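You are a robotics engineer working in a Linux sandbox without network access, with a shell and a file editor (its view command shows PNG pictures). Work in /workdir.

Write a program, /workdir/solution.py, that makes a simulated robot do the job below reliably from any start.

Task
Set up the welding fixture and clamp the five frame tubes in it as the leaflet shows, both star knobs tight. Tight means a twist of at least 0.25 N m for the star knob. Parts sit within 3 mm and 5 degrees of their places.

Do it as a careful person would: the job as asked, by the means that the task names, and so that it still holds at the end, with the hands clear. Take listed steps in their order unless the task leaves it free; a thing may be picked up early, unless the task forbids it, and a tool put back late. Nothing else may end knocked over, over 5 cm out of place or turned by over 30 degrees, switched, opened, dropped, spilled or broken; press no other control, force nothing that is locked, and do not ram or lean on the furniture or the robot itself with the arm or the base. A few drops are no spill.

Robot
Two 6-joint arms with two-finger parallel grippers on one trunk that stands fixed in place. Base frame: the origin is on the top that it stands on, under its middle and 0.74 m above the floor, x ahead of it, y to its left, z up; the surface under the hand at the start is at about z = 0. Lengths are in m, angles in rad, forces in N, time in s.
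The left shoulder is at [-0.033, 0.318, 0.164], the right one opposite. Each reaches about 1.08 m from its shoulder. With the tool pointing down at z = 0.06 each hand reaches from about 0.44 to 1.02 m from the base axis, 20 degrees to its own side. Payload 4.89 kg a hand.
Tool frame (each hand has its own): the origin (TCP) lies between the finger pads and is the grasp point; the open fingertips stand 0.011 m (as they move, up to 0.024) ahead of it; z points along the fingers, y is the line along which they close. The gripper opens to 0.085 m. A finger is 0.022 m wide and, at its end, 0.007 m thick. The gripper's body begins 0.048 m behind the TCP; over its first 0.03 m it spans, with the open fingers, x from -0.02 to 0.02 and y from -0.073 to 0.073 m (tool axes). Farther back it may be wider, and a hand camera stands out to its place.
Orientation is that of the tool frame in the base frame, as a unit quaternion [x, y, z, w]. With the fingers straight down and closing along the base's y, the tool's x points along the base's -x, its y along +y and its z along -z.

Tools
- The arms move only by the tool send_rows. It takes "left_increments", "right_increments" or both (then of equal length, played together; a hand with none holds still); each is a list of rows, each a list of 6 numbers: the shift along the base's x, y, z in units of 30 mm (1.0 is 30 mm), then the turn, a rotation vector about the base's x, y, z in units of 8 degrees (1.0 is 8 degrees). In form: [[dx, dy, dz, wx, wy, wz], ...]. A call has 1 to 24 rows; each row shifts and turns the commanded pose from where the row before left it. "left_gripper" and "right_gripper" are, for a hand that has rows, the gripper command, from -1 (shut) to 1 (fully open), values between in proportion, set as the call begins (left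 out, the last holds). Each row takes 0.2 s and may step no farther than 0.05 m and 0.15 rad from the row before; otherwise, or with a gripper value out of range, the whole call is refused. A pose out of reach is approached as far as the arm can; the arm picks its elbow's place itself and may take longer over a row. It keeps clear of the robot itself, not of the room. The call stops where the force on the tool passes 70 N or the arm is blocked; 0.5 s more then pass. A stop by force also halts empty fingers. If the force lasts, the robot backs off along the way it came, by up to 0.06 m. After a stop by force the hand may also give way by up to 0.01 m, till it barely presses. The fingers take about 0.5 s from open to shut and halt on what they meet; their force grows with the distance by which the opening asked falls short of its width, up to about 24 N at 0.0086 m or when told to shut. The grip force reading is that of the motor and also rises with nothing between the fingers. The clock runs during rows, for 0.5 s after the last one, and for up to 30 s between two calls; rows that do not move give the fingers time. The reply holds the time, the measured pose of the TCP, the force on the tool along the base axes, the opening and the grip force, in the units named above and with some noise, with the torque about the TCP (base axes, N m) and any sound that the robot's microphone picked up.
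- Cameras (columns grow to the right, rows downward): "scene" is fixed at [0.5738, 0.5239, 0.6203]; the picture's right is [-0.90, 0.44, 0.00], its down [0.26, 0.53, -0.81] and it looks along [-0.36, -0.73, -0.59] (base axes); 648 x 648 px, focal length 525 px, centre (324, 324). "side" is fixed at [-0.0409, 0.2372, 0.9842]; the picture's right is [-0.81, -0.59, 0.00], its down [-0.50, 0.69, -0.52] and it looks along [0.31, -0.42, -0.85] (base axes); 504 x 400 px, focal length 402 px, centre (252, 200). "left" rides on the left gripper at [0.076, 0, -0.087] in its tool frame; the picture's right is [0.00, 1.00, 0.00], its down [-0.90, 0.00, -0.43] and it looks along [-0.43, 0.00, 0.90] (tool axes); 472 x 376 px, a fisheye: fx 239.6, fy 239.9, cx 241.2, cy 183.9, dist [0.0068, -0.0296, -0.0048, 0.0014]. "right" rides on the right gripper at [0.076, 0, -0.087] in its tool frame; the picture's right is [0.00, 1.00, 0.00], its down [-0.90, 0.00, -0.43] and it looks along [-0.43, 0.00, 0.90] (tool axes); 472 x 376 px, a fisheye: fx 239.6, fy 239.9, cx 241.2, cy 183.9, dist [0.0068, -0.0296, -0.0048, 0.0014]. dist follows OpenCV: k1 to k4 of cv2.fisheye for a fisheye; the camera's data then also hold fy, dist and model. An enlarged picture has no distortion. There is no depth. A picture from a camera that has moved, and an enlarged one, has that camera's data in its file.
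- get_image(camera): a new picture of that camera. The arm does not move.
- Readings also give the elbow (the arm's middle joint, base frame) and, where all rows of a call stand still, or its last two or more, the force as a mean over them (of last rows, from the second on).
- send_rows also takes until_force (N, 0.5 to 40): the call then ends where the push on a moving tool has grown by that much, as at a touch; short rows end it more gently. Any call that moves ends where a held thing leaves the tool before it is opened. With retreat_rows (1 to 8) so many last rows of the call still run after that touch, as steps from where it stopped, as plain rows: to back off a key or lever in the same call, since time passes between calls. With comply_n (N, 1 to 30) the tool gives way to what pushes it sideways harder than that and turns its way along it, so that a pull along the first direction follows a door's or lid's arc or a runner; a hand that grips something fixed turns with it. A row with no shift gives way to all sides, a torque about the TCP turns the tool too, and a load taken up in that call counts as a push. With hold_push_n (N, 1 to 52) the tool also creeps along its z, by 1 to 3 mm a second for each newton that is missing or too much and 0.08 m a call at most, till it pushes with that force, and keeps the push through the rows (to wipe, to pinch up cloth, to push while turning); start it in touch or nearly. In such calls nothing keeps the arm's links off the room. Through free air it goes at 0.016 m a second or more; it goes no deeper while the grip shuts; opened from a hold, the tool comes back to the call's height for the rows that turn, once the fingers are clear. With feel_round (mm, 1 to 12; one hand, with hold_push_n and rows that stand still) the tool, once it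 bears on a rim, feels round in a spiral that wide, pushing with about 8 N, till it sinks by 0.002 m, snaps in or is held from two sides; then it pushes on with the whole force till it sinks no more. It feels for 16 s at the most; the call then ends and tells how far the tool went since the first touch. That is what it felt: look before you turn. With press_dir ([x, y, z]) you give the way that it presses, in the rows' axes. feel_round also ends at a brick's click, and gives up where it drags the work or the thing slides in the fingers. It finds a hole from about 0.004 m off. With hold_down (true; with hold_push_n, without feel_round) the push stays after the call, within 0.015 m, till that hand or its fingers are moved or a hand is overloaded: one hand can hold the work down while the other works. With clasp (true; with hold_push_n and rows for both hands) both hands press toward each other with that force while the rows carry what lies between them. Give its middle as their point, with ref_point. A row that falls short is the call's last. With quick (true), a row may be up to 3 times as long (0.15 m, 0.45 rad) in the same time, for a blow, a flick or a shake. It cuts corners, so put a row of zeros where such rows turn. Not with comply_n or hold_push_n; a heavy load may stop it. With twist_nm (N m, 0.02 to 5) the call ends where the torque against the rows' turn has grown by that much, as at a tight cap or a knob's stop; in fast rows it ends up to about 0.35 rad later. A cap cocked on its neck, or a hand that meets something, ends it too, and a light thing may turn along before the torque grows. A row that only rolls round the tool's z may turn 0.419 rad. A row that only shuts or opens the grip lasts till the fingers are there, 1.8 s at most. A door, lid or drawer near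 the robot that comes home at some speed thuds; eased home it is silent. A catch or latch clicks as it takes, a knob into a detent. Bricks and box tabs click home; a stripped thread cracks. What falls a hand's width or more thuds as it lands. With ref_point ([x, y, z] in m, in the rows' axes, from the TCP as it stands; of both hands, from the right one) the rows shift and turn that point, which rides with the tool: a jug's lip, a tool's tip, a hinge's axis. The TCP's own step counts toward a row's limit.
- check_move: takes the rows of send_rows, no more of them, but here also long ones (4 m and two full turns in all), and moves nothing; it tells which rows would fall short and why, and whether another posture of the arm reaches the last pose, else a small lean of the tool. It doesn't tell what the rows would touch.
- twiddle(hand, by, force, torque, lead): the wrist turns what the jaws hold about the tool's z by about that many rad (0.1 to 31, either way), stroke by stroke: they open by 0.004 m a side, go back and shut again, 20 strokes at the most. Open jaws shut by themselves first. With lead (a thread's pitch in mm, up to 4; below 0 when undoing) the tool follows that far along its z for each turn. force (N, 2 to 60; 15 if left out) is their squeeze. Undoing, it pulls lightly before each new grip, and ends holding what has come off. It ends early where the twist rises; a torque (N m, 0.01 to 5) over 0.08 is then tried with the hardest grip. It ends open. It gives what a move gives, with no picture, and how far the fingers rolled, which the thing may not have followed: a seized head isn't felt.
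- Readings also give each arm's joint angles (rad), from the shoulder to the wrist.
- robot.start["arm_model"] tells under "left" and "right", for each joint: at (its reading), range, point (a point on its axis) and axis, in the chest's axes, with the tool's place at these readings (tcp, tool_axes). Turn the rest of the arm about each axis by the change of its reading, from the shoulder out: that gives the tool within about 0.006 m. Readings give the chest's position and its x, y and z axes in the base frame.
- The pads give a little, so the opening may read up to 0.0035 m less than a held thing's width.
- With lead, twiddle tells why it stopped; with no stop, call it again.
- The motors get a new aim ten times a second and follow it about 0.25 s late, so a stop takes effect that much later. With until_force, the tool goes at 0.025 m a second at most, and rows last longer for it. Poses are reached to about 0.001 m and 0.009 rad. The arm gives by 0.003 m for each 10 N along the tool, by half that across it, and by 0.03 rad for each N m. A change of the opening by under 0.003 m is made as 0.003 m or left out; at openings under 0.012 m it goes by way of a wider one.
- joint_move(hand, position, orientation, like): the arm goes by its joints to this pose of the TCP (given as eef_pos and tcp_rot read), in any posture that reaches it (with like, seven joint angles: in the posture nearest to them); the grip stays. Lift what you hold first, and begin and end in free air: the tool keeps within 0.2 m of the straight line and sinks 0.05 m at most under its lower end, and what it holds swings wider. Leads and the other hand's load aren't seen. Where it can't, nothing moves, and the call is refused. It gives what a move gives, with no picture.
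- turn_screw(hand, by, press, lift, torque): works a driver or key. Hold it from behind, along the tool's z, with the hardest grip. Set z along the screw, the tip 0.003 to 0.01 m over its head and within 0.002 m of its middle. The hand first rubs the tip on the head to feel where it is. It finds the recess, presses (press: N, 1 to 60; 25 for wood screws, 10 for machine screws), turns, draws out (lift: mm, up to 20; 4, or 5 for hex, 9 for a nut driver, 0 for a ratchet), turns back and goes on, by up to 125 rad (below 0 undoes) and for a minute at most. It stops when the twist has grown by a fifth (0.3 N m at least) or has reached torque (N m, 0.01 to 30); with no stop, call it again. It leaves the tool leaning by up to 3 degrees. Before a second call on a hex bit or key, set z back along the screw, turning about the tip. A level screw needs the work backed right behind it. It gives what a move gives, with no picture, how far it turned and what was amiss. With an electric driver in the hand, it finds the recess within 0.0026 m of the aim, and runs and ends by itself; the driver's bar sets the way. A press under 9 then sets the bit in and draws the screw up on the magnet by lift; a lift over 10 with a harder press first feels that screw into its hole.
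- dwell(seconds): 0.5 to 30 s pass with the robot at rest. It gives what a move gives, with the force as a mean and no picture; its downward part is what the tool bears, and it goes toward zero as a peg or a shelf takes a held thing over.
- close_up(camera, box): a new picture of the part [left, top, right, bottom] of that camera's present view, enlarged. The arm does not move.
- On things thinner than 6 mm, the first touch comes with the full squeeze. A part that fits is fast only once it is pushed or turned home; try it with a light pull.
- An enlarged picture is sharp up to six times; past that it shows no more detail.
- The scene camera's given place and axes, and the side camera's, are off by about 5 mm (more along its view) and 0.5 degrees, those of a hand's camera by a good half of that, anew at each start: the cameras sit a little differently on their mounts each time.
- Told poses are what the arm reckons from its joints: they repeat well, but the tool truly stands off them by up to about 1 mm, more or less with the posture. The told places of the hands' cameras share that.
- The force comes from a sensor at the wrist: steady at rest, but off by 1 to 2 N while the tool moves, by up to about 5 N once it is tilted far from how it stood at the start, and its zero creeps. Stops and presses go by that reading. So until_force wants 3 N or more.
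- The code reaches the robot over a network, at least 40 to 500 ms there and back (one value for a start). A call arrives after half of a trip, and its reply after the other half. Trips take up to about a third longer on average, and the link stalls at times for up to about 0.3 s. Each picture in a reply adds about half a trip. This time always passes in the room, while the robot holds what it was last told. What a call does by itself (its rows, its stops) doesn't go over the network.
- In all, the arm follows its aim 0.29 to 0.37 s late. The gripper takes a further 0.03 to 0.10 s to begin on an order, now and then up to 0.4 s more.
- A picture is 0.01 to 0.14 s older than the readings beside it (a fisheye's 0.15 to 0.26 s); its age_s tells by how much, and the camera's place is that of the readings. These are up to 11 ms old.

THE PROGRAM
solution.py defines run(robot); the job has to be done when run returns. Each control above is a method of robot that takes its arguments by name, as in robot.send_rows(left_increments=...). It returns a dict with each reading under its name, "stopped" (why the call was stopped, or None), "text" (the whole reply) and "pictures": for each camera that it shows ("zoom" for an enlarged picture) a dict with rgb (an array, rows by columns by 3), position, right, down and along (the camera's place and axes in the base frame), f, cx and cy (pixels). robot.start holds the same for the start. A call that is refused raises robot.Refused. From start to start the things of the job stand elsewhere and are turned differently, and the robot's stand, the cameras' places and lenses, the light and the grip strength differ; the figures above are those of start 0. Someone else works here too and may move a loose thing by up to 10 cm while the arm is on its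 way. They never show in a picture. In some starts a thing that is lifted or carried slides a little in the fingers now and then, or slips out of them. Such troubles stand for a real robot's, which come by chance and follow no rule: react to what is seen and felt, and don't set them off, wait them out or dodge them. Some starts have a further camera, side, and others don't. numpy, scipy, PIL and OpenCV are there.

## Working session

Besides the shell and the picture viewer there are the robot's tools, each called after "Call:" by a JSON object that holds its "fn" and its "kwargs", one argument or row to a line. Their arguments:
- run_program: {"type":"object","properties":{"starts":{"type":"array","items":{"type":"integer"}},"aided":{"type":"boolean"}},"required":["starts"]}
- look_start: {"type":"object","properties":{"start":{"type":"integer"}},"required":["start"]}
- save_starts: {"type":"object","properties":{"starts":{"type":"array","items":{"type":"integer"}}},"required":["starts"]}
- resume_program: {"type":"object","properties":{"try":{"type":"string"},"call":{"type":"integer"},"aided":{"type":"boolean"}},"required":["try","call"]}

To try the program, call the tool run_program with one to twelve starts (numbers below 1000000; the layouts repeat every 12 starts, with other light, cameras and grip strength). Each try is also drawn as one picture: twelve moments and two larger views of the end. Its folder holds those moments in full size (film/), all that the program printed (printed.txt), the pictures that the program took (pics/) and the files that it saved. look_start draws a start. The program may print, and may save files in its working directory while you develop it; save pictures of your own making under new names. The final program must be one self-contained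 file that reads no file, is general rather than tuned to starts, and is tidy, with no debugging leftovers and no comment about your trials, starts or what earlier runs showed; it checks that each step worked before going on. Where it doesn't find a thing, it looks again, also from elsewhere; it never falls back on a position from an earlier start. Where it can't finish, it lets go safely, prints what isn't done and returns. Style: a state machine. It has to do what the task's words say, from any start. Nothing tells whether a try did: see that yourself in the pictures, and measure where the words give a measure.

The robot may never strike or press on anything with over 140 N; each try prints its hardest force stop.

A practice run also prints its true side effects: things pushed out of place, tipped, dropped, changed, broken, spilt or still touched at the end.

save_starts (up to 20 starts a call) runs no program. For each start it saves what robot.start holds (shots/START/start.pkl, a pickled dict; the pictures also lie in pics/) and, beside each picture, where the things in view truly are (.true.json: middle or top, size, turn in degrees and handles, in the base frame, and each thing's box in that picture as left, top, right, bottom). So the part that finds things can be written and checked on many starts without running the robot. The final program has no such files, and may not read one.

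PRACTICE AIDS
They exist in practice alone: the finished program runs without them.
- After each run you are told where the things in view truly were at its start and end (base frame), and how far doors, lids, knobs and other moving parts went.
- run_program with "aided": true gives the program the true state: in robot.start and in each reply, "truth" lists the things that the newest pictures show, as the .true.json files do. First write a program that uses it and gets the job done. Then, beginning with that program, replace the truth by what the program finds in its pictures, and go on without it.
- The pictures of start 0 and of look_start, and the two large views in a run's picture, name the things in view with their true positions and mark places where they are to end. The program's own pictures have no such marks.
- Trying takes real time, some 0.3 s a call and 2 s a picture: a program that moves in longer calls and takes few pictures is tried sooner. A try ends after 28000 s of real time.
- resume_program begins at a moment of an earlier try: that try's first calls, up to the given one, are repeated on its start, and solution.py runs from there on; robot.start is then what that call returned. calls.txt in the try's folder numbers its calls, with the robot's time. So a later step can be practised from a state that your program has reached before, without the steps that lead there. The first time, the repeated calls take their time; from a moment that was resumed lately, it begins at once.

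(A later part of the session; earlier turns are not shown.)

View /workdir/runs/002_start6/film.png

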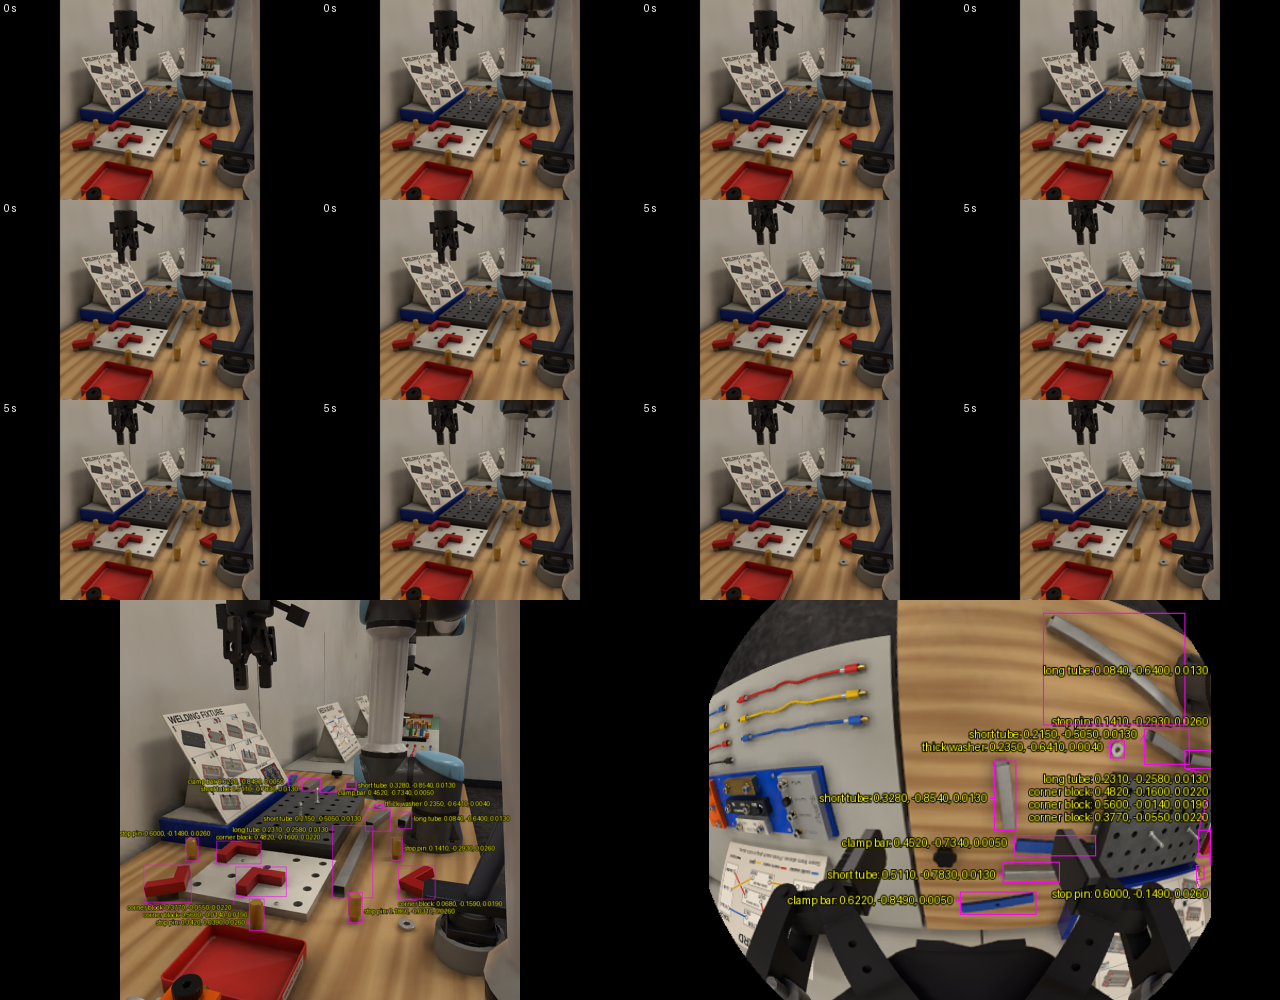

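View /workdir/runs/002_start6/pics/001_zoom.png

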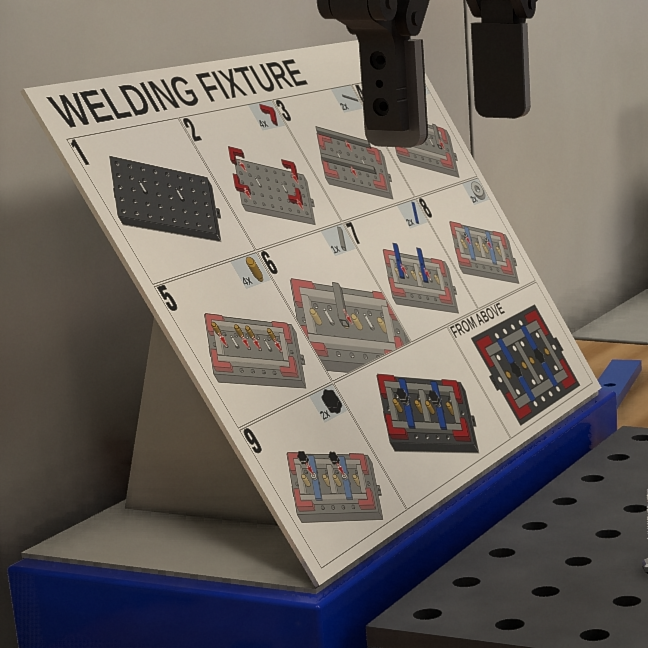

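```bash
cd /workdir; sed -n 4,30p runs/002_start6/printed.txt | cut -c1-700
```

```text
0.9200949668884277 clock: 1.7
left_eef_pos: [0.3805, -0.0762, 0.4045]
left_tcp_rot: [-0.001, 1.0, -0.001, 0.001]
left_force: [-0.2, 0.1, -0.5]
left_torque: [-0.01, -0.02, -0.02]
left_width: 0.0851
left_finger_force: 0.2
left_joint angles: [0.768, 0.209, 0.0, 1.19, 1.401, 1.571, 0.77]
left_elbow: [0.119, 0.3529, 0.5801]
right_eef_pos: [0.2076, -0.9221, 0.329]
right_tcp_rot: [-0.001, 1.0, 0.0, 0.0]
right_force: [0.2, 0.0, 0.3]
right_torque: [0.0, 0.03, 0.01]
right_width: 0.0851
right_finger_force: 0.0
right_joint angles: [-1.545, 0.033, 0.0, 1.583, 1.616, 1.571, -1.546]
right_elbow: [0.0671, -0.434, 0.5891]
left joints allow a turn about the tool's z of: [3.84, -2.269]
chest position: [-0.0001, 0.0, 0.1641]
chest axes: [[1.0, 0.0, 0.0], [0.0, 1.0, 0.0], [0.0, 0.0, 1.0]] ['stopped', 'text', 'clock', 'left_eef_pos', 'left_tcp_rot', 'left_force', 'left_torque', 'left_width', 'left_finger_force', 'left_joint angles', 'left_elbow', 'right_eef_pos', 'right_tcp_rot', 'right_force', 'right_torque', 'right_width', 'right_finger_force', 'right_joint angles', 'right_elbow', "left joints allow a turn about the tool's z of", 'chest position', 'chest axes', 'truth', 'pictures'] []
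0.9561717510223389 taken ['stopped', 'text', 'taken', 'truth', 'pictures'] ['left']
0.8755371570587158 0.46 times; it has an f, cx and cy of its own {'zoom': {'position': array([ 0.3034, -0.0768,  0.4898]), 'right': array([-1.8e-03,  1.0e+00, -2.0e-04]), 'down': array([0.9029, 0.0017, 0.4298]), 'along': array([ 4.298e-01,  6.000e-04, -9.029e-01]), 'f': 110.1, 'cx': 235.8, 'cy': 235.8, 'age_s': 0.248, 'rgb': (472, 472, 3)}}
1.5915195941925049 4.45 times; it has an f, cx and cy of its own {'zoom': {'position': array([ 0.3034, -0.0768,  0.4898]), 'right': array([-1.8e-03,  1.0e+00, -2.0e-04]), 'down': array([0.9029, 0.0017, 0.4299]), 'along': array([ 4.299e-01,  6.000e-04, -9.029e-01]), 'f': 1067.2, 'cx': 192.9, 'cy': 397.9, 'age_s': 0.234, 'rgb': (472, 472, 3)}}
{'stopped': None, 'text': 'left hand would fall short: row 1, 2, 3 (row 1: joint 3 at its end (1 is at the shoulder); short by 0.093 m and 0.0 rad; no clear posture reaches the last pose from here)', 'left hand would fall short': 'row 1, 2, 3 (row 1: joint 3 at its end (1 is at the shoulder); short by 0.093 m and 0.0 rad; no clear posture reaches the last pose from here)', 'truth': [{'name': 'corner block', 'centre': [0.377, -0.055, 0.022], 'size': [0.074, 0.074, 0.036], 'yaw': -90.0, 'tilt': 0, 'foot_top_z': [0.004, 0.04]}, {'name': 'corner block', 'centre': [0.068, -0.159, 0.019], 'size': [0.074, 0.074, 0.036], 'yaw': -46.0, 'tilt': 17, 'foot_top_z': [-0.013, 0.051]}, {'name': 'corner bloc
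{'stopped': None, 'text': 'clock: 4.5\nleft_eef_pos: [0.3806, -0.0763, 0.4045]\nleft_tcp_rot: [-0.001, 1.0, 0.0, 0.0]\nleft_force: [-0.2, -0.2, -0.7]\nleft_mean force: [-0.2, 0.12, -0.53]\nleft_torque: [0.03, -0.02, -0.01]\nleft_width: 0.0851\nleft_finger_force: 0.1\nleft_joint angles: [0.768, 0.211, 0.0, 1.189, 1.4, 1.571, 0.77]\nleft_elbow: [0.119, 0.3529, 0.5801]\nright_eef_pos: [0.2076, -0.9221, 0.329]\nright_tcp_rot: [-0.001, 1.0, 0.0, 0.001]\nright_force: [0.0, 0.2, 0.1]\nright_mean force: [-0.01, -0.02, 0.17]\nright_torque: [-0.04, 0.0, 0.0]\nright_width: 0.0851\nright_finger_force: 0.2\nright_joint angles: [-1.545, 0.033, 0.0, 1.583, 1.616, 1.569, -1.546]\nright_elbow: [0.0671, -0.43
```

```bash
mkdir -p /workdir/dev; cd /workdir; cat > dev/base0.py <<'EOF'
import numpy as np, time, pickle
from scipy.spatial.transform import Rotation as Rot
from PIL import Image

DOWN = Rot.from_quat([0,1,0,0])
def pose(yaw=0., pitch=0.):
    # yaw about base z; pitch tips the fingers away from the camera side
    return Rot.from_euler('z', yaw, degrees=True)*Rot.from_euler('y', -pitch, degrees=True)*DOWN

class B:
    def __init__(s, robot):
        s.r = robot; s.last = robot.start
        s.cmd = {h:(np.array(s.last[h+'_eef_pos']), Rot.from_quat(s.last[h+'_tcp_rot'])) for h in ('left','right')}
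    def sync(s,h):
        s.cmd[h]=(np.array(s.last[h+'_eef_pos']), Rot.from_quat(s.last[h+'_tcp_rot']))
    def go(s,h,p=None,R=None,step=0.04,astep=0.13,grip=None,**kw):
        s.sync(h)
        p0,R0=s.cmd[h]
        p=p0 if p is None else np.array(p,float); R=R0 if R is None else R
        rv=(R*R0.inv()).as_rotvec()
        n=int(max(1,np.ceil(np.linalg.norm(p-p0)/step),np.ceil(np.linalg.norm(rv)/astep)))
        row=list((p-p0)/n/0.03)+list(np.degrees(rv)/n/8)
        rows=[[float(x) for x in row]]*n
        while rows:
            a={h+'_increments':rows[:24]}; rows=rows[24:]
            if grip is not None: a[h+'_gripper']=grip
            s.last=s.r.send_rows(**a,**kw)
            if s.last['stopped']: print('STOP',s.last['stopped']); break
        s.cmd[h]=(p,R)
        print(h,'at',s.last[h+'_eef_pos'],'want',np.round(p,4),'F',s.last[h+'_force'],'w',s.last[h+'_width'],'q',s.last[h+'_joint angles'], 'rerr',round(np.degrees((Rot.from_quat(s.last[h+'_tcp_rot'])*R.inv()).magnitude()),2))
        return s.last
EOF
cat dev/base0.py > solution.py; cat >> solution.py <<'EOF'
def run(robot):
    b=B(robot)
    b.go('right',[0.40,-0.75,0.42],pose(0,0))
    b.go('right',[0.46,-0.42,0.38],pose(0,22))
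    robot.get_image(camera='right')
    for box in ([130,40,350,260],[140,50,250,160],[230,50,340,160],[140,130,250,240],[230,130,340,240]):
        robot.close_up(camera='right',box=box)
    robot.get_image(camera='scene')
EOF
```

```text
(no output)
```

Call:
{"fn": "run_program", "kwargs": {
  "starts": [6]
}}

```text
start 6: the program ran to its end; ended at 8 s after 9 calls; force stops 0; side effects: none; picture: runs/003_start6/film.png
truly, at the start (base frame, m): corner block middle [0.377, -0.055, 0.022], turned -90.0 degrees; corner block middle [0.068, -0.159, 0.019], turned -46.0 degrees; corner block middle [0.56, -0.014, 0.019], turned 118.0 degrees; corner block middle [0.482, -0.16, 0.022], turned -90.0 degrees; stop pin middle [0.342, 0.039, 0.026], turned -118.0 degrees; stop pin middle [0.186, -0.031, 0.026], turned 106.0 degrees; stop pin middle [0.6, -0.149, 0.026], turned 3.0 degrees; stop pin middle [0.141, -0.293, 0.026], turned 169.0 degrees; long tube middle [0.231, -0.258, 0.013], turned -90.0 degrees; long tube middle [0.084, -0.64, 0.013], turned -112.0 degrees; short tube middle [0.215, -0.505, 0.013], turned 74.0 degrees; short tube middle [0.328, -0.854, 0.013], turned 10.0 degrees; short tube middle [0.511, -0.783, 0.013], turned 88.0 degrees; clamp bar middle [0.452, -0.734, 0.005], turned -97.0 degrees; thick washer middle [0.235, -0.641, 0.004], turned 7.0 degrees; clamp bar middle [0.622, -0.849, 0.005], turned 101.0 degrees
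truly, at the end (base frame, m): corner block middle [0.377, -0.055, 0.022], turned -90.0 degrees; corner block middle [0.068, -0.159, 0.019], turned -46.0 degrees; corner block middle [0.56, -0.014, 0.019], turned 118.0 degrees; corner block middle [0.482, -0.16, 0.022], turned -90.0 degrees; stop pin middle [0.342, 0.039, 0.026], turned -118.0 degrees; stop pin middle [0.186, -0.031, 0.026], turned 106.0 degrees; stop pin middle [0.6, -0.149, 0.026], turned 3.0 degrees; stop pin middle [0.141, -0.293, 0.026], turned 169.0 degrees; long tube middle [0.231, -0.258, 0.013], turned -90.0 degrees; long tube middle [0.084, -0.64, 0.013], turned -112.0 degrees; short tube middle [0.215, -0.505, 0.013], turned 74.0 degrees; short tube middle [0.328, -0.854, 0.013], turned 10.0 degrees; short tube middle [0.511, -0.783, 0.013], turned 88.0 degrees; clamp bar middle [0.452, -0.734, 0.005], turned -97.0 degrees; thick washer middle [0.235, -0.641, 0.004], turned 7.0 degrees; clamp bar middle [0.622, -0.849, 0.005], turned 101.0 degrees
right at [0.3995, -0.7492, 0.4201] want [ 0.4  -0.75  0.42] F [0.1, 0.1, 0.0] w 0.0851 q [-1.056, -0.075, 0.0, 1.456, 1.382, 1.573, -1.058] rerr 0.2
right at [0.4593, -0.4202, 0.3797] want [ 0.46 -0.42  0.38] F [0.6, 0.8, 1.2] w 0.0851 q [-0.445, -0.504, 0.0, 1.988, 1.831, 1.414, -0.412] rerr 0.55
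```

```bash
cd /workdir; ls runs/003_start6/pics; cat > dev/mont.py <<'EOF'
import sys
from PIL import Image
out=sys.argv[1]; cols=int(sys.argv[2]); fs=sys.argv[3:]
sc=1.0
if fs[0].startswith('x'): sc=float(fs[0][1:]); fs=fs[1:]
ims=[Image.open(f).convert('RGB') for f in fs]
if sc!=1: ims=[i.resize((int(i.width*sc),int(i.height*sc)),Image.LANCZOS) for i in ims]
w=max(i.width for i in ims); h=max(i.height for i in ims)
M=Image.new('RGB',(w*cols,h*((len(ims)+cols-1)//cols)))
for j,i in enumerate(ims): M.paste(i,((j%cols)*w,(j//cols)*h))
M.save(out)
EOF
python3 dev/mont.py v/a.png 3 runs/003_start6/pics/003_right.png runs/003_start6/pics/00[4-8]_zoom.png
```

```text
000_left.json
000_left.png
000_right.json
000_right.png
000_scene.json
000_scene.png
000_side.json
000_side.png
004_right.json
004_right.png
005_zoom.json
005_zoom.png
006_zoom.json
006_zoom.png
007_zoom.json
007_zoom.png
008_zoom.json
008_zoom.png
009_zoom.json
009_zoom.png
010_scene.json
010_scene.pngTraceback (most recent call last):
  File "/workdir/dev/mont.py", line 6, in <module>
    ims=[Image.open(f).convert('RGB') for f in fs]
         ~~~~~~~~~~^^^
    fp = builtins.open(filename, "rb")
FileNotFoundError: [Errno 2] No such file or directory: 'runs/003_start6/pics/003_right.png'
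```

View /workdir/v/a.png

```text
The path /workdir/v/a.png does not exist. Please provide a valid path.
```

```bash
cd /workdir; python3 dev/mont.py v/a.png 3 runs/003_start6/pics/004_right.png runs/003_start6/pics/00[5-9]_zoom.png
```

```text
(no output)
```

View /workdir/v/a.png

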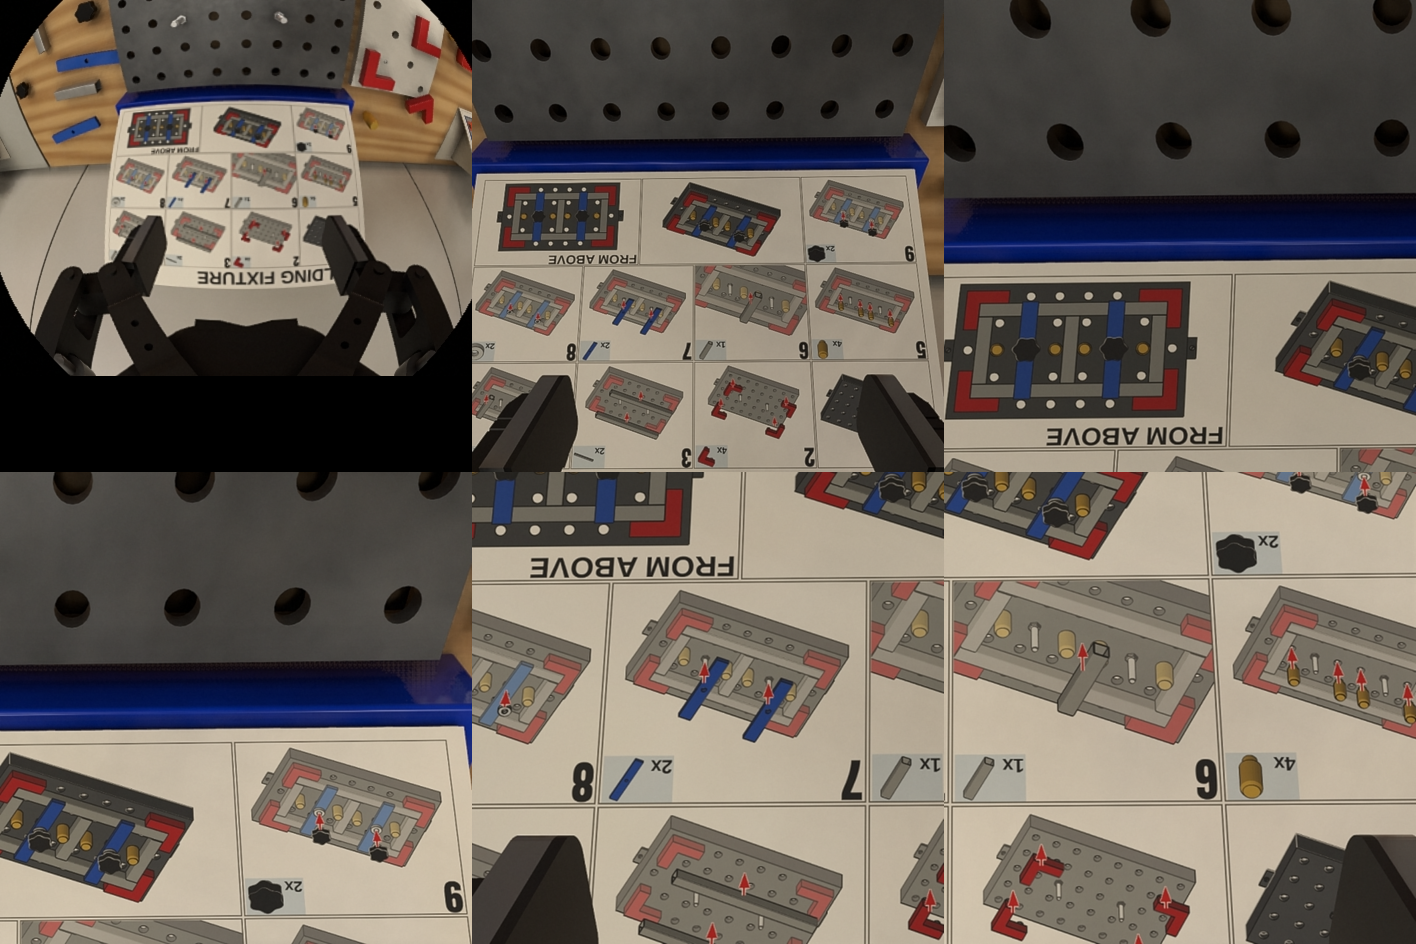

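```bash
cd /workdir; cat dev/base0.py > solution.py; cat >> solution.py <<'EOF'
def run(robot):
    b=B(robot)
    b.go('right',[0.40,-0.75,0.42],pose(0,0))
    b.go('right',[0.50,-0.42,0.37],pose(0,35))
    robot.get_image(camera='right')
    for y in (30,90,150):
      for x in (95,190,285):
        robot.close_up(camera='right',box=[x,y,x+100,y+100])
    b.go('right',[0.42,-0.42,0.30],pose(0,-20))
    robot.get_image(camera='right')
    robot.close_up(camera='right',box=[130,70,350,290])
EOF
```

```text
(no output)
```

Call:
{"fn": "run_program", "kwargs": {
  "starts": [6]
}}

```text
start 6: the program ran to its end; ended at 13 s after 15 calls; force stops 0; side effects: none; picture: runs/004_start6/film.png
truly, at the start (base frame, m): corner block middle [0.377, -0.055, 0.022], turned -90.0 degrees; corner block middle [0.068, -0.159, 0.019], turned -46.0 degrees; corner block middle [0.56, -0.014, 0.019], turned 118.0 degrees; corner block middle [0.482, -0.16, 0.022], turned -90.0 degrees; stop pin middle [0.342, 0.039, 0.026], turned -118.0 degrees; stop pin middle [0.186, -0.031, 0.026], turned 106.0 degrees; stop pin middle [0.6, -0.149, 0.026], turned 3.0 degrees; stop pin middle [0.141, -0.293, 0.026], turned 169.0 degrees; long tube middle [0.231, -0.258, 0.013], turned -90.0 degrees; long tube middle [0.084, -0.64, 0.013], turned -112.0 degrees; short tube middle [0.215, -0.505, 0.013], turned 74.0 degrees; short tube middle [0.328, -0.854, 0.013], turned 10.0 degrees; short tube middle [0.511, -0.783, 0.013], turned 88.0 degrees; clamp bar middle [0.452, -0.734, 0.005], turned -97.0 degrees; thick washer middle [0.235, -0.641, 0.004], turned 7.0 degrees; clamp bar middle [0.622, -0.849, 0.005], turned 101.0 degrees
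truly, at the end (base frame, m): corner block middle [0.377, -0.055, 0.022], turned -90.0 degrees; corner block middle [0.068, -0.159, 0.019], turned -46.0 degrees; corner block middle [0.56, -0.014, 0.019], turned 118.0 degrees; corner block middle [0.482, -0.16, 0.022], turned -90.0 degrees; stop pin middle [0.342, 0.039, 0.026], turned -118.0 degrees; stop pin middle [0.186, -0.031, 0.026], turned 106.0 degrees; stop pin middle [0.6, -0.149, 0.026], turned 3.0 degrees; stop pin middle [0.141, -0.293, 0.026], turned 169.0 degrees; long tube middle [0.231, -0.258, 0.013], turned -90.0 degrees; long tube middle [0.084, -0.64, 0.013], turned -112.0 degrees; short tube middle [0.215, -0.505, 0.013], turned 74.0 degrees; short tube middle [0.328, -0.854, 0.013], turned 10.0 degrees; short tube middle [0.511, -0.783, 0.013], turned 88.0 degrees; clamp bar middle [0.452, -0.734, 0.005], turned -97.0 degrees; thick washer middle [0.235, -0.641, 0.004], turned 7.0 degrees; clamp bar middle [0.622, -0.849, 0.005], turned 101.0 degrees
right at [0.3995, -0.7492, 0.4201] want [ 0.4  -0.75  0.42] F [0.1, 0.1, 0.0] w 0.0851 q [-1.056, -0.075, 0.0, 1.456, 1.382, 1.573, -1.058] rerr 0.2
right at [0.4992, -0.42, 0.3698] want [ 0.5  -0.42  0.37] F [1.1, 1.4, 1.8] w 0.0851 q [-0.461, -0.508, 0.0, 2.129, 2.182, 1.316, -0.38] rerr 0.35
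right at [0.4207, -0.4205, 0.3007] want [ 0.42 -0.42  0.3 ] F [-0.3, -0.3, -1.1] w 0.0851 q [-0.311, -0.154, 0.0, 1.782, 1.3, 1.672, -0.293] rerr 0.34
```

```bash
cd /workdir; ls runs/004_start6/pics | grep png | tr '\n' ' '; python3 - <<'EOF'
from PIL import Image
import glob
fs=sorted(glob.glob('runs/004_start6/pics/*zoom.png'))
M=Image.new('RGB',(472*3,472*3))
for j,f in enumerate(fs[:9]): M.paste(Image.open(f),((j%3)*472,(j//3)*472))
M.rotate(180).save('v/a.png')
EOF
python3 dev/mont.py v/b.png 2 x1.6 $(ls runs/004_start6/pics/*_right.png | tail -1) $(ls runs/004_start6/pics/*_zoom.png | tail -1)
```

```text
000_left.png 000_right.png 000_scene.png 000_side.png 004_right.png 005_zoom.png 006_zoom.png 007_zoom.png 008_zoom.png 009_zoom.png 010_zoom.png 011_zoom.png 012_zoom.png 013_zoom.png 016_right.png 017_zoom.png 
```

View /workdir/v/a.png

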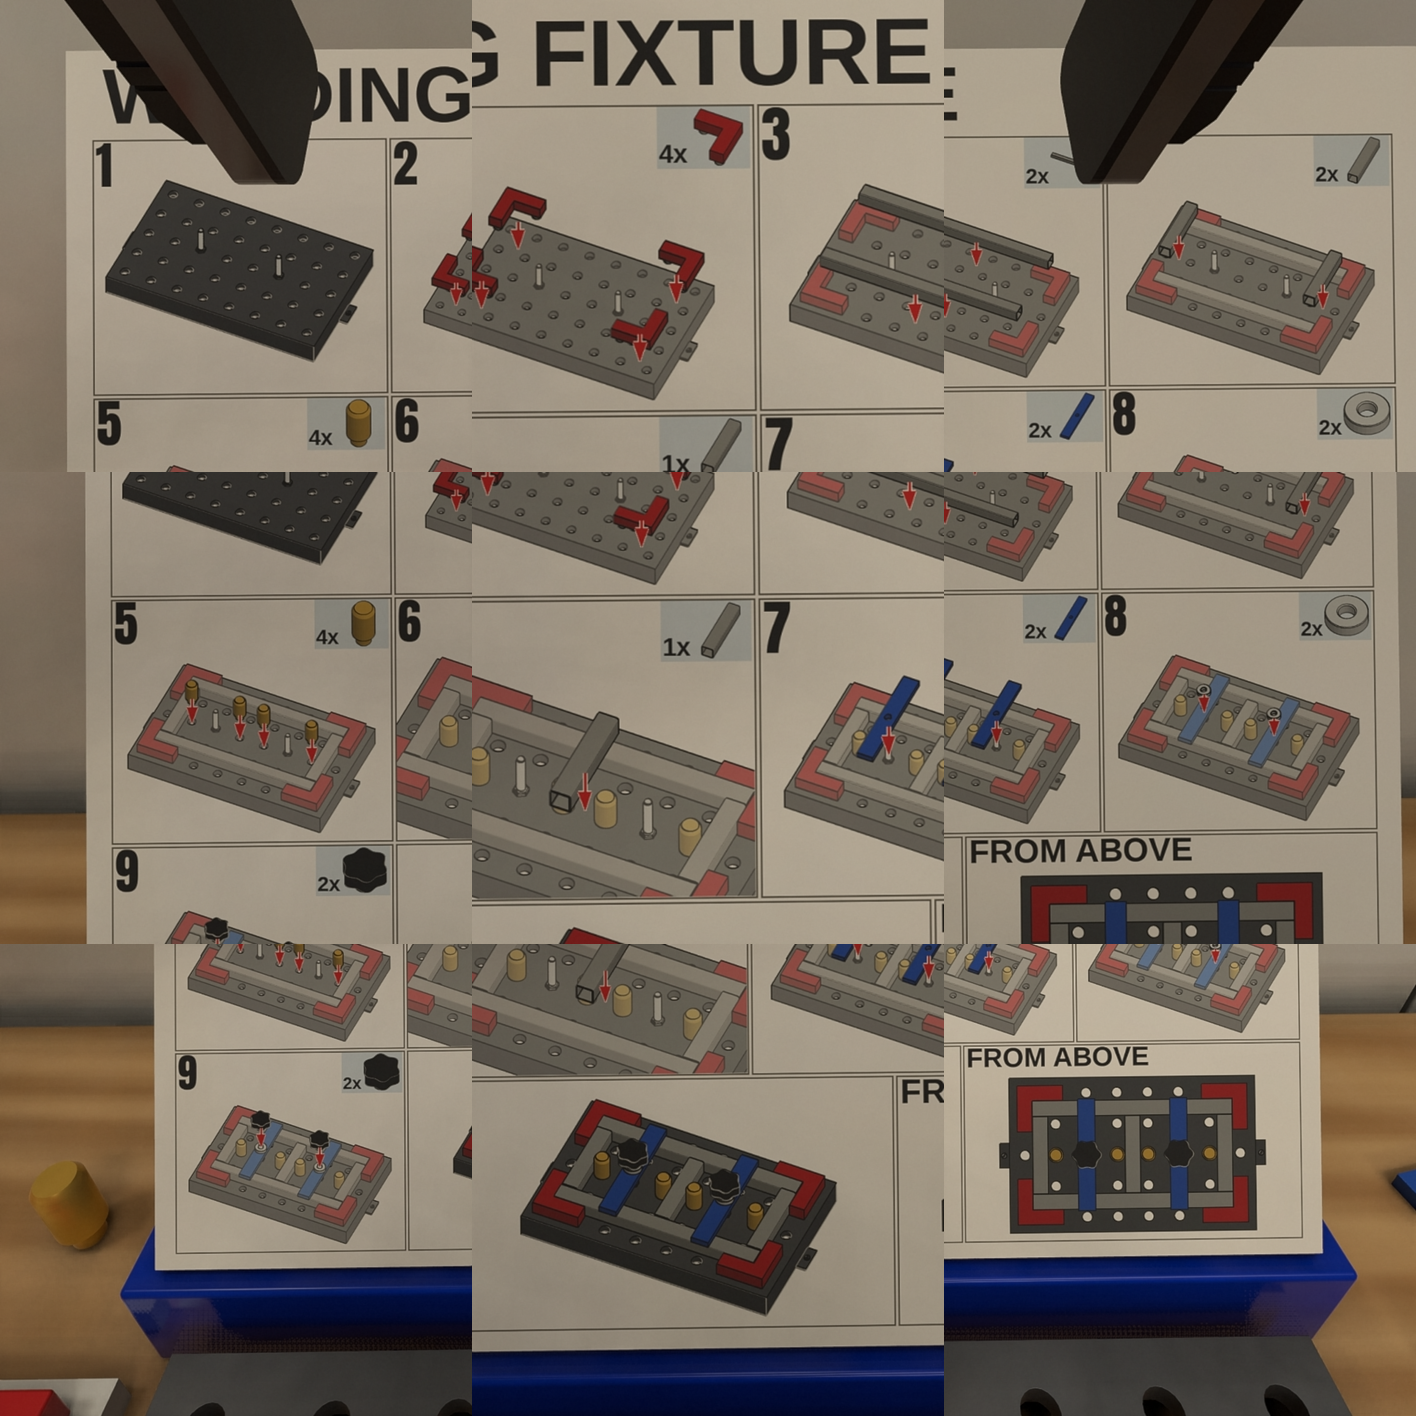

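View /workdir/v/b.png

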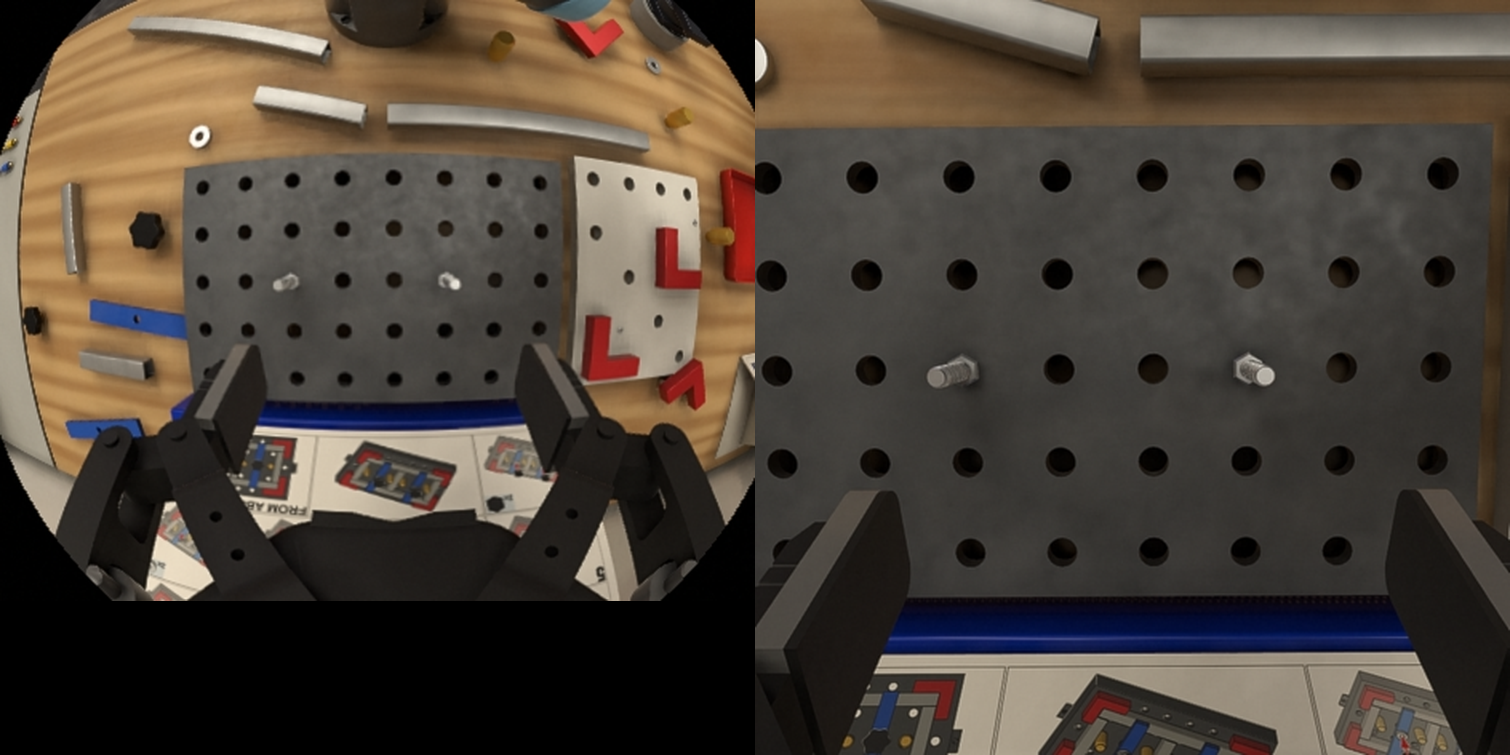

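Call:
{"fn": "look_start", "kwargs": {
  "start": 2
}}

```text
clock: 0.0
left_eef_pos: [0.5914, 0.4006, 0.3781]
left_tcp_rot: [0.001, 1.0, 0.0, 0.0]
left_force: [0.0, 0.0, 0.0]
left_torque: [0.0, 0.0, 0.0]
left_width: 0.0853
left_finger_force: 0.0
left_joint angles: [-0.218, 0.056, 0.0, 1.433, 1.489, 1.571, -0.22]
left_elbow: [0.0849, 0.4181, 0.588]
right_eef_pos: [0.5406, -0.1495, 0.3662]
right_tcp_rot: [0.0, 1.0, 0.0, 0.0]
right_force: [0.0, 0.0, 0.0]
right_torque: [0.0, 0.0, 0.0]
right_width: 0.0853
right_finger_force: 0.1
right_joint angles: [0.267, 0.103, 0.0, 1.412, 1.515, 1.571, 0.267]
right_elbow: [0.0999, -0.4019, 0.5868]
chest position: [-0.0, 0.0, 0.1641]
chest axes: [[1.0, 0.0, 0.0], [0.0, 1.0, 0.0], [0.0, 0.0, 1.0]]
pictures: runs/005_start2/pics/000_scene.png, runs/005_start2/pics/000_right.png, runs/005_start2/pics/000_left.png, runs/005_start2/pics/000_side.png
```

```bash
cd /workdir; cat > dev/cam.py <<'EOF'
import numpy as np, json
def project(c, P):
    P=np.atleast_2d(P)-np.array(c['position'])
    x=P@np.array(c['right']); y=P@np.array(c['down']); z=P@np.array(c['along'])
    if c.get('model')=='fisheye':
        r=np.hypot(x,y); t=np.arctan2(r,z); k=c['dist']
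        td=t*(1+k[0]*t**2+k[1]*t**4+k[2]*t**6+k[3]*t**8)
        s=td/np.maximum(r,1e-9)
        return np.c_[c['cx']+c['f']*x*s, c['cy']+c['fy']*y*s]
    return np.c_[c['cx']+c['f']*x/z, c['cy']+c['f']*y/z]
EOF
cat dev/base0.py dev/cam.py > solution.py; cat >> solution.py <<'EOF'
def zoom(robot,h,P,half=40):
    c=robot.get_image(camera=h)['pictures'][h]
    for p in P:
        u,v=project(c,p)[0]
        print(p,u,v)
        try: robot.close_up(camera=h,box=[int(u-half),int(v-half),int(u+half),int(v+half)])
        except robot.Refused as e: print(e)
def run(robot):
    b=B(robot)
    # low side looks
    b.go('left',[0.42,-0.02,0.16],pose(0,25))
    zoom(robot,'left',[[0.56,-0.014,0.02],[0.6,-0.149,0.026]],50)
    b.go('left',[0.30,-0.02,0.25],pose(0,0))
    b.go('left',[0.26,0.0,0.16],pose(0,25))
    zoom(robot,'left',[[0.342,0.039,0.026],[0.377,-0.055,0.022]],55)
    b.go('left',[0.30,0.1,0.3],pose(0,0))
    b.go('right',[0.30,-0.70,0.3],pose(0,0))
    b.go('right',[0.30,-0.70,0.12],pose(0,10))
    zoom(robot,'right',[[0.34,-0.68,0.015],[0.452,-0.734,0.005]],60)
    b.go('right',[0.40,-0.62,0.25],pose(90,0))
    b.go('right',[0.40,-0.62,0.12],pose(90,40))
    zoom(robot,'right',[[0.40,-0.475,0.07],[0.4,-0.6,0.03]],45)
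    b.go('right',[0.40,-0.62,0.3],pose(90,0))
    b.go('right',[0.40,-0.70,0.3],pose(0,0))
EOF
```

```text
(no output)
```

Call:
{"fn": "run_program", "kwargs": {
  "starts": [6]
}}

```text
start 6: the program ran to its end; ended at 29 s after 22 calls; force stops 0; side effects: none; picture: runs/006_start6/film.png
truly, at the start (base frame, m): corner block middle [0.377, -0.055, 0.022], turned -90.0 degrees; corner block middle [0.068, -0.159, 0.019], turned -46.0 degrees; corner block middle [0.56, -0.014, 0.019], turned 118.0 degrees; corner block middle [0.482, -0.16, 0.022], turned -90.0 degrees; stop pin middle [0.342, 0.039, 0.026], turned -118.0 degrees; stop pin middle [0.186, -0.031, 0.026], turned 106.0 degrees; stop pin middle [0.6, -0.149, 0.026], turned 3.0 degrees; stop pin middle [0.141, -0.293, 0.026], turned 169.0 degrees; long tube middle [0.231, -0.258, 0.013], turned -90.0 degrees; long tube middle [0.084, -0.64, 0.013], turned -112.0 degrees; short tube middle [0.215, -0.505, 0.013], turned 74.0 degrees; short tube middle [0.328, -0.854, 0.013], turned 10.0 degrees; short tube middle [0.511, -0.783, 0.013], turned 88.0 degrees; clamp bar middle [0.452, -0.734, 0.005], turned -97.0 degrees; thick washer middle [0.235, -0.641, 0.004], turned 7.0 degrees; clamp bar middle [0.622, -0.849, 0.005], turned 101.0 degrees
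truly, at the end (base frame, m): corner block middle [0.377, -0.055, 0.022], turned -90.0 degrees; corner block middle [0.068, -0.159, 0.019], turned -46.0 degrees; corner block middle [0.56, -0.014, 0.019], turned 118.0 degrees; corner block middle [0.482, -0.16, 0.022], turned -90.0 degrees; stop pin middle [0.342, 0.039, 0.026], turned -118.0 degrees; stop pin middle [0.186, -0.031, 0.026], turned 106.0 degrees; stop pin middle [0.6, -0.149, 0.026], turned 3.0 degrees; stop pin middle [0.141, -0.293, 0.026], turned 169.0 degrees; long tube middle [0.231, -0.258, 0.013], turned -90.0 degrees; long tube middle [0.084, -0.64, 0.013], turned -112.0 degrees; short tube middle [0.215, -0.505, 0.013], turned 74.0 degrees; short tube middle [0.328, -0.854, 0.013], turned 10.0 degrees; short tube middle [0.511, -0.783, 0.013], turned 88.0 degrees; clamp bar middle [0.452, -0.734, 0.005], turned -97.0 degrees; thick washer middle [0.235, -0.641, 0.004], turned 7.0 degrees; clamp bar middle [0.622, -0.849, 0.005], turned 101.0 degrees
left at [0.4197, -0.0199, 0.1608] want [ 0.42 -0.02  0.16] F [-0.2, 1.3, 1.1] w 0.0851 q [0.773, 0.192, 0.0, 2.012, 2.525, 1.868, 0.726] rerr 0.21
[0.56, -0.014, 0.02] 246.04755951156622 194.9692961575406
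[0.6, -0.149, 0.026] 153.69575321295358 213.971873010828
left at [0.2998, -0.0203, 0.2496] want [ 0.3  -0.02  0.25] F [0.3, -0.1, -0.3] w 0.0851 q [0.803, 0.005, 0.0, 1.817, 1.829, 1.574, 0.801] rerr 0.36
left at [0.2603, 0.0004, 0.16] want [0.26 0.   0.16] F [0.4, 1.1, 1.1] w 0.0851 q [1.023, -0.007, 0.0, 2.215, 2.445, 1.937, 0.979] rerr 0.21
[0.342, 0.039, 0.026] 277.1628065078788 167.28543249794097
[0.377, -0.055, 0.022] 196.29470296227595 184.74286751666375
left at [0.2993, 0.0997, 0.2997] want [0.3 0.1 0.3] F [-0.8, 0.1, -0.3] w 0.0851 q [0.586, -0.274, 0.0, 1.925, 1.656, 1.569, 0.583] rerr 0.34
right at [0.2997, -0.7001, 0.3002] want [ 0.3 -0.7  0.3] F [-0.2, -0.2, 0.2] w 0.0851 q [-1.234, -0.358, 0.0, 1.981, 1.625, 1.573, -1.236] rerr 0.26
right at [0.2998, -0.6997, 0.1205] want [ 0.3  -0.7   0.12] F [0.2, 0.3, 1.0] w 0.0851 q [-1.354, -0.257, 0.0, 2.421, 2.196, 1.403, -1.351] rerr 0.29
[0.34, -0.68, 0.015] 262.1649922423008 187.16541027017587
[0.452, -0.734, 0.005] 213.7188362343508 254.38012086385726
right at [0.4007, -0.621, 0.2507] want [ 0.4  -0.62  0.25] F [0.0, 0.1, -0.2] w 0.0851 q [-0.88, -0.267, 0.0, 2.047, 1.782, 1.567, -2.445] rerr 0.36
right at [0.3995, -0.6197, 0.1192] want [ 0.4  -0.62  0.12] F [0.9, -0.4, -0.9] w 0.0851 q [-1.086, 0.161, 0.0, 2.004, 1.524, 1.264, -2.763] rerr 0.31
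[0.4, -0.475, 0.07] 240.92100227752692 226.07739467287385
[0.4, -0.6, 0.03] 241.39028485119286 125.11600621183959
right at [0.4004, -0.6193, 0.3003] want [ 0.4  -0.62  0.3 ] F [-0.5, 0.2, 0.1] w 0.0851 q [-0.873, -0.283, 0.0, 1.929, 1.644, 1.576, -2.442] rerr 0.27
right at [0.4003, -0.6999, 0.3003] want [ 0.4 -0.7  0.3] F [-0.2, 0.3, 0.4] w 0.0851 q [-0.997, -0.166, 0.0, 1.84, 1.674, 1.573, -0.993] rerr 0.26
```

```bash
cd /workdir; python3 dev/mont.py v/b.png 2 x1.5 runs/005_start2/pics/000_left.png runs/005_start2/pics/000_right.png; d=$(ls -d runs/*_start6 | tail -1); python3 dev/mont.py v/a.png 4 $d/pics/*zoom.png
```

```text
(no output)
```

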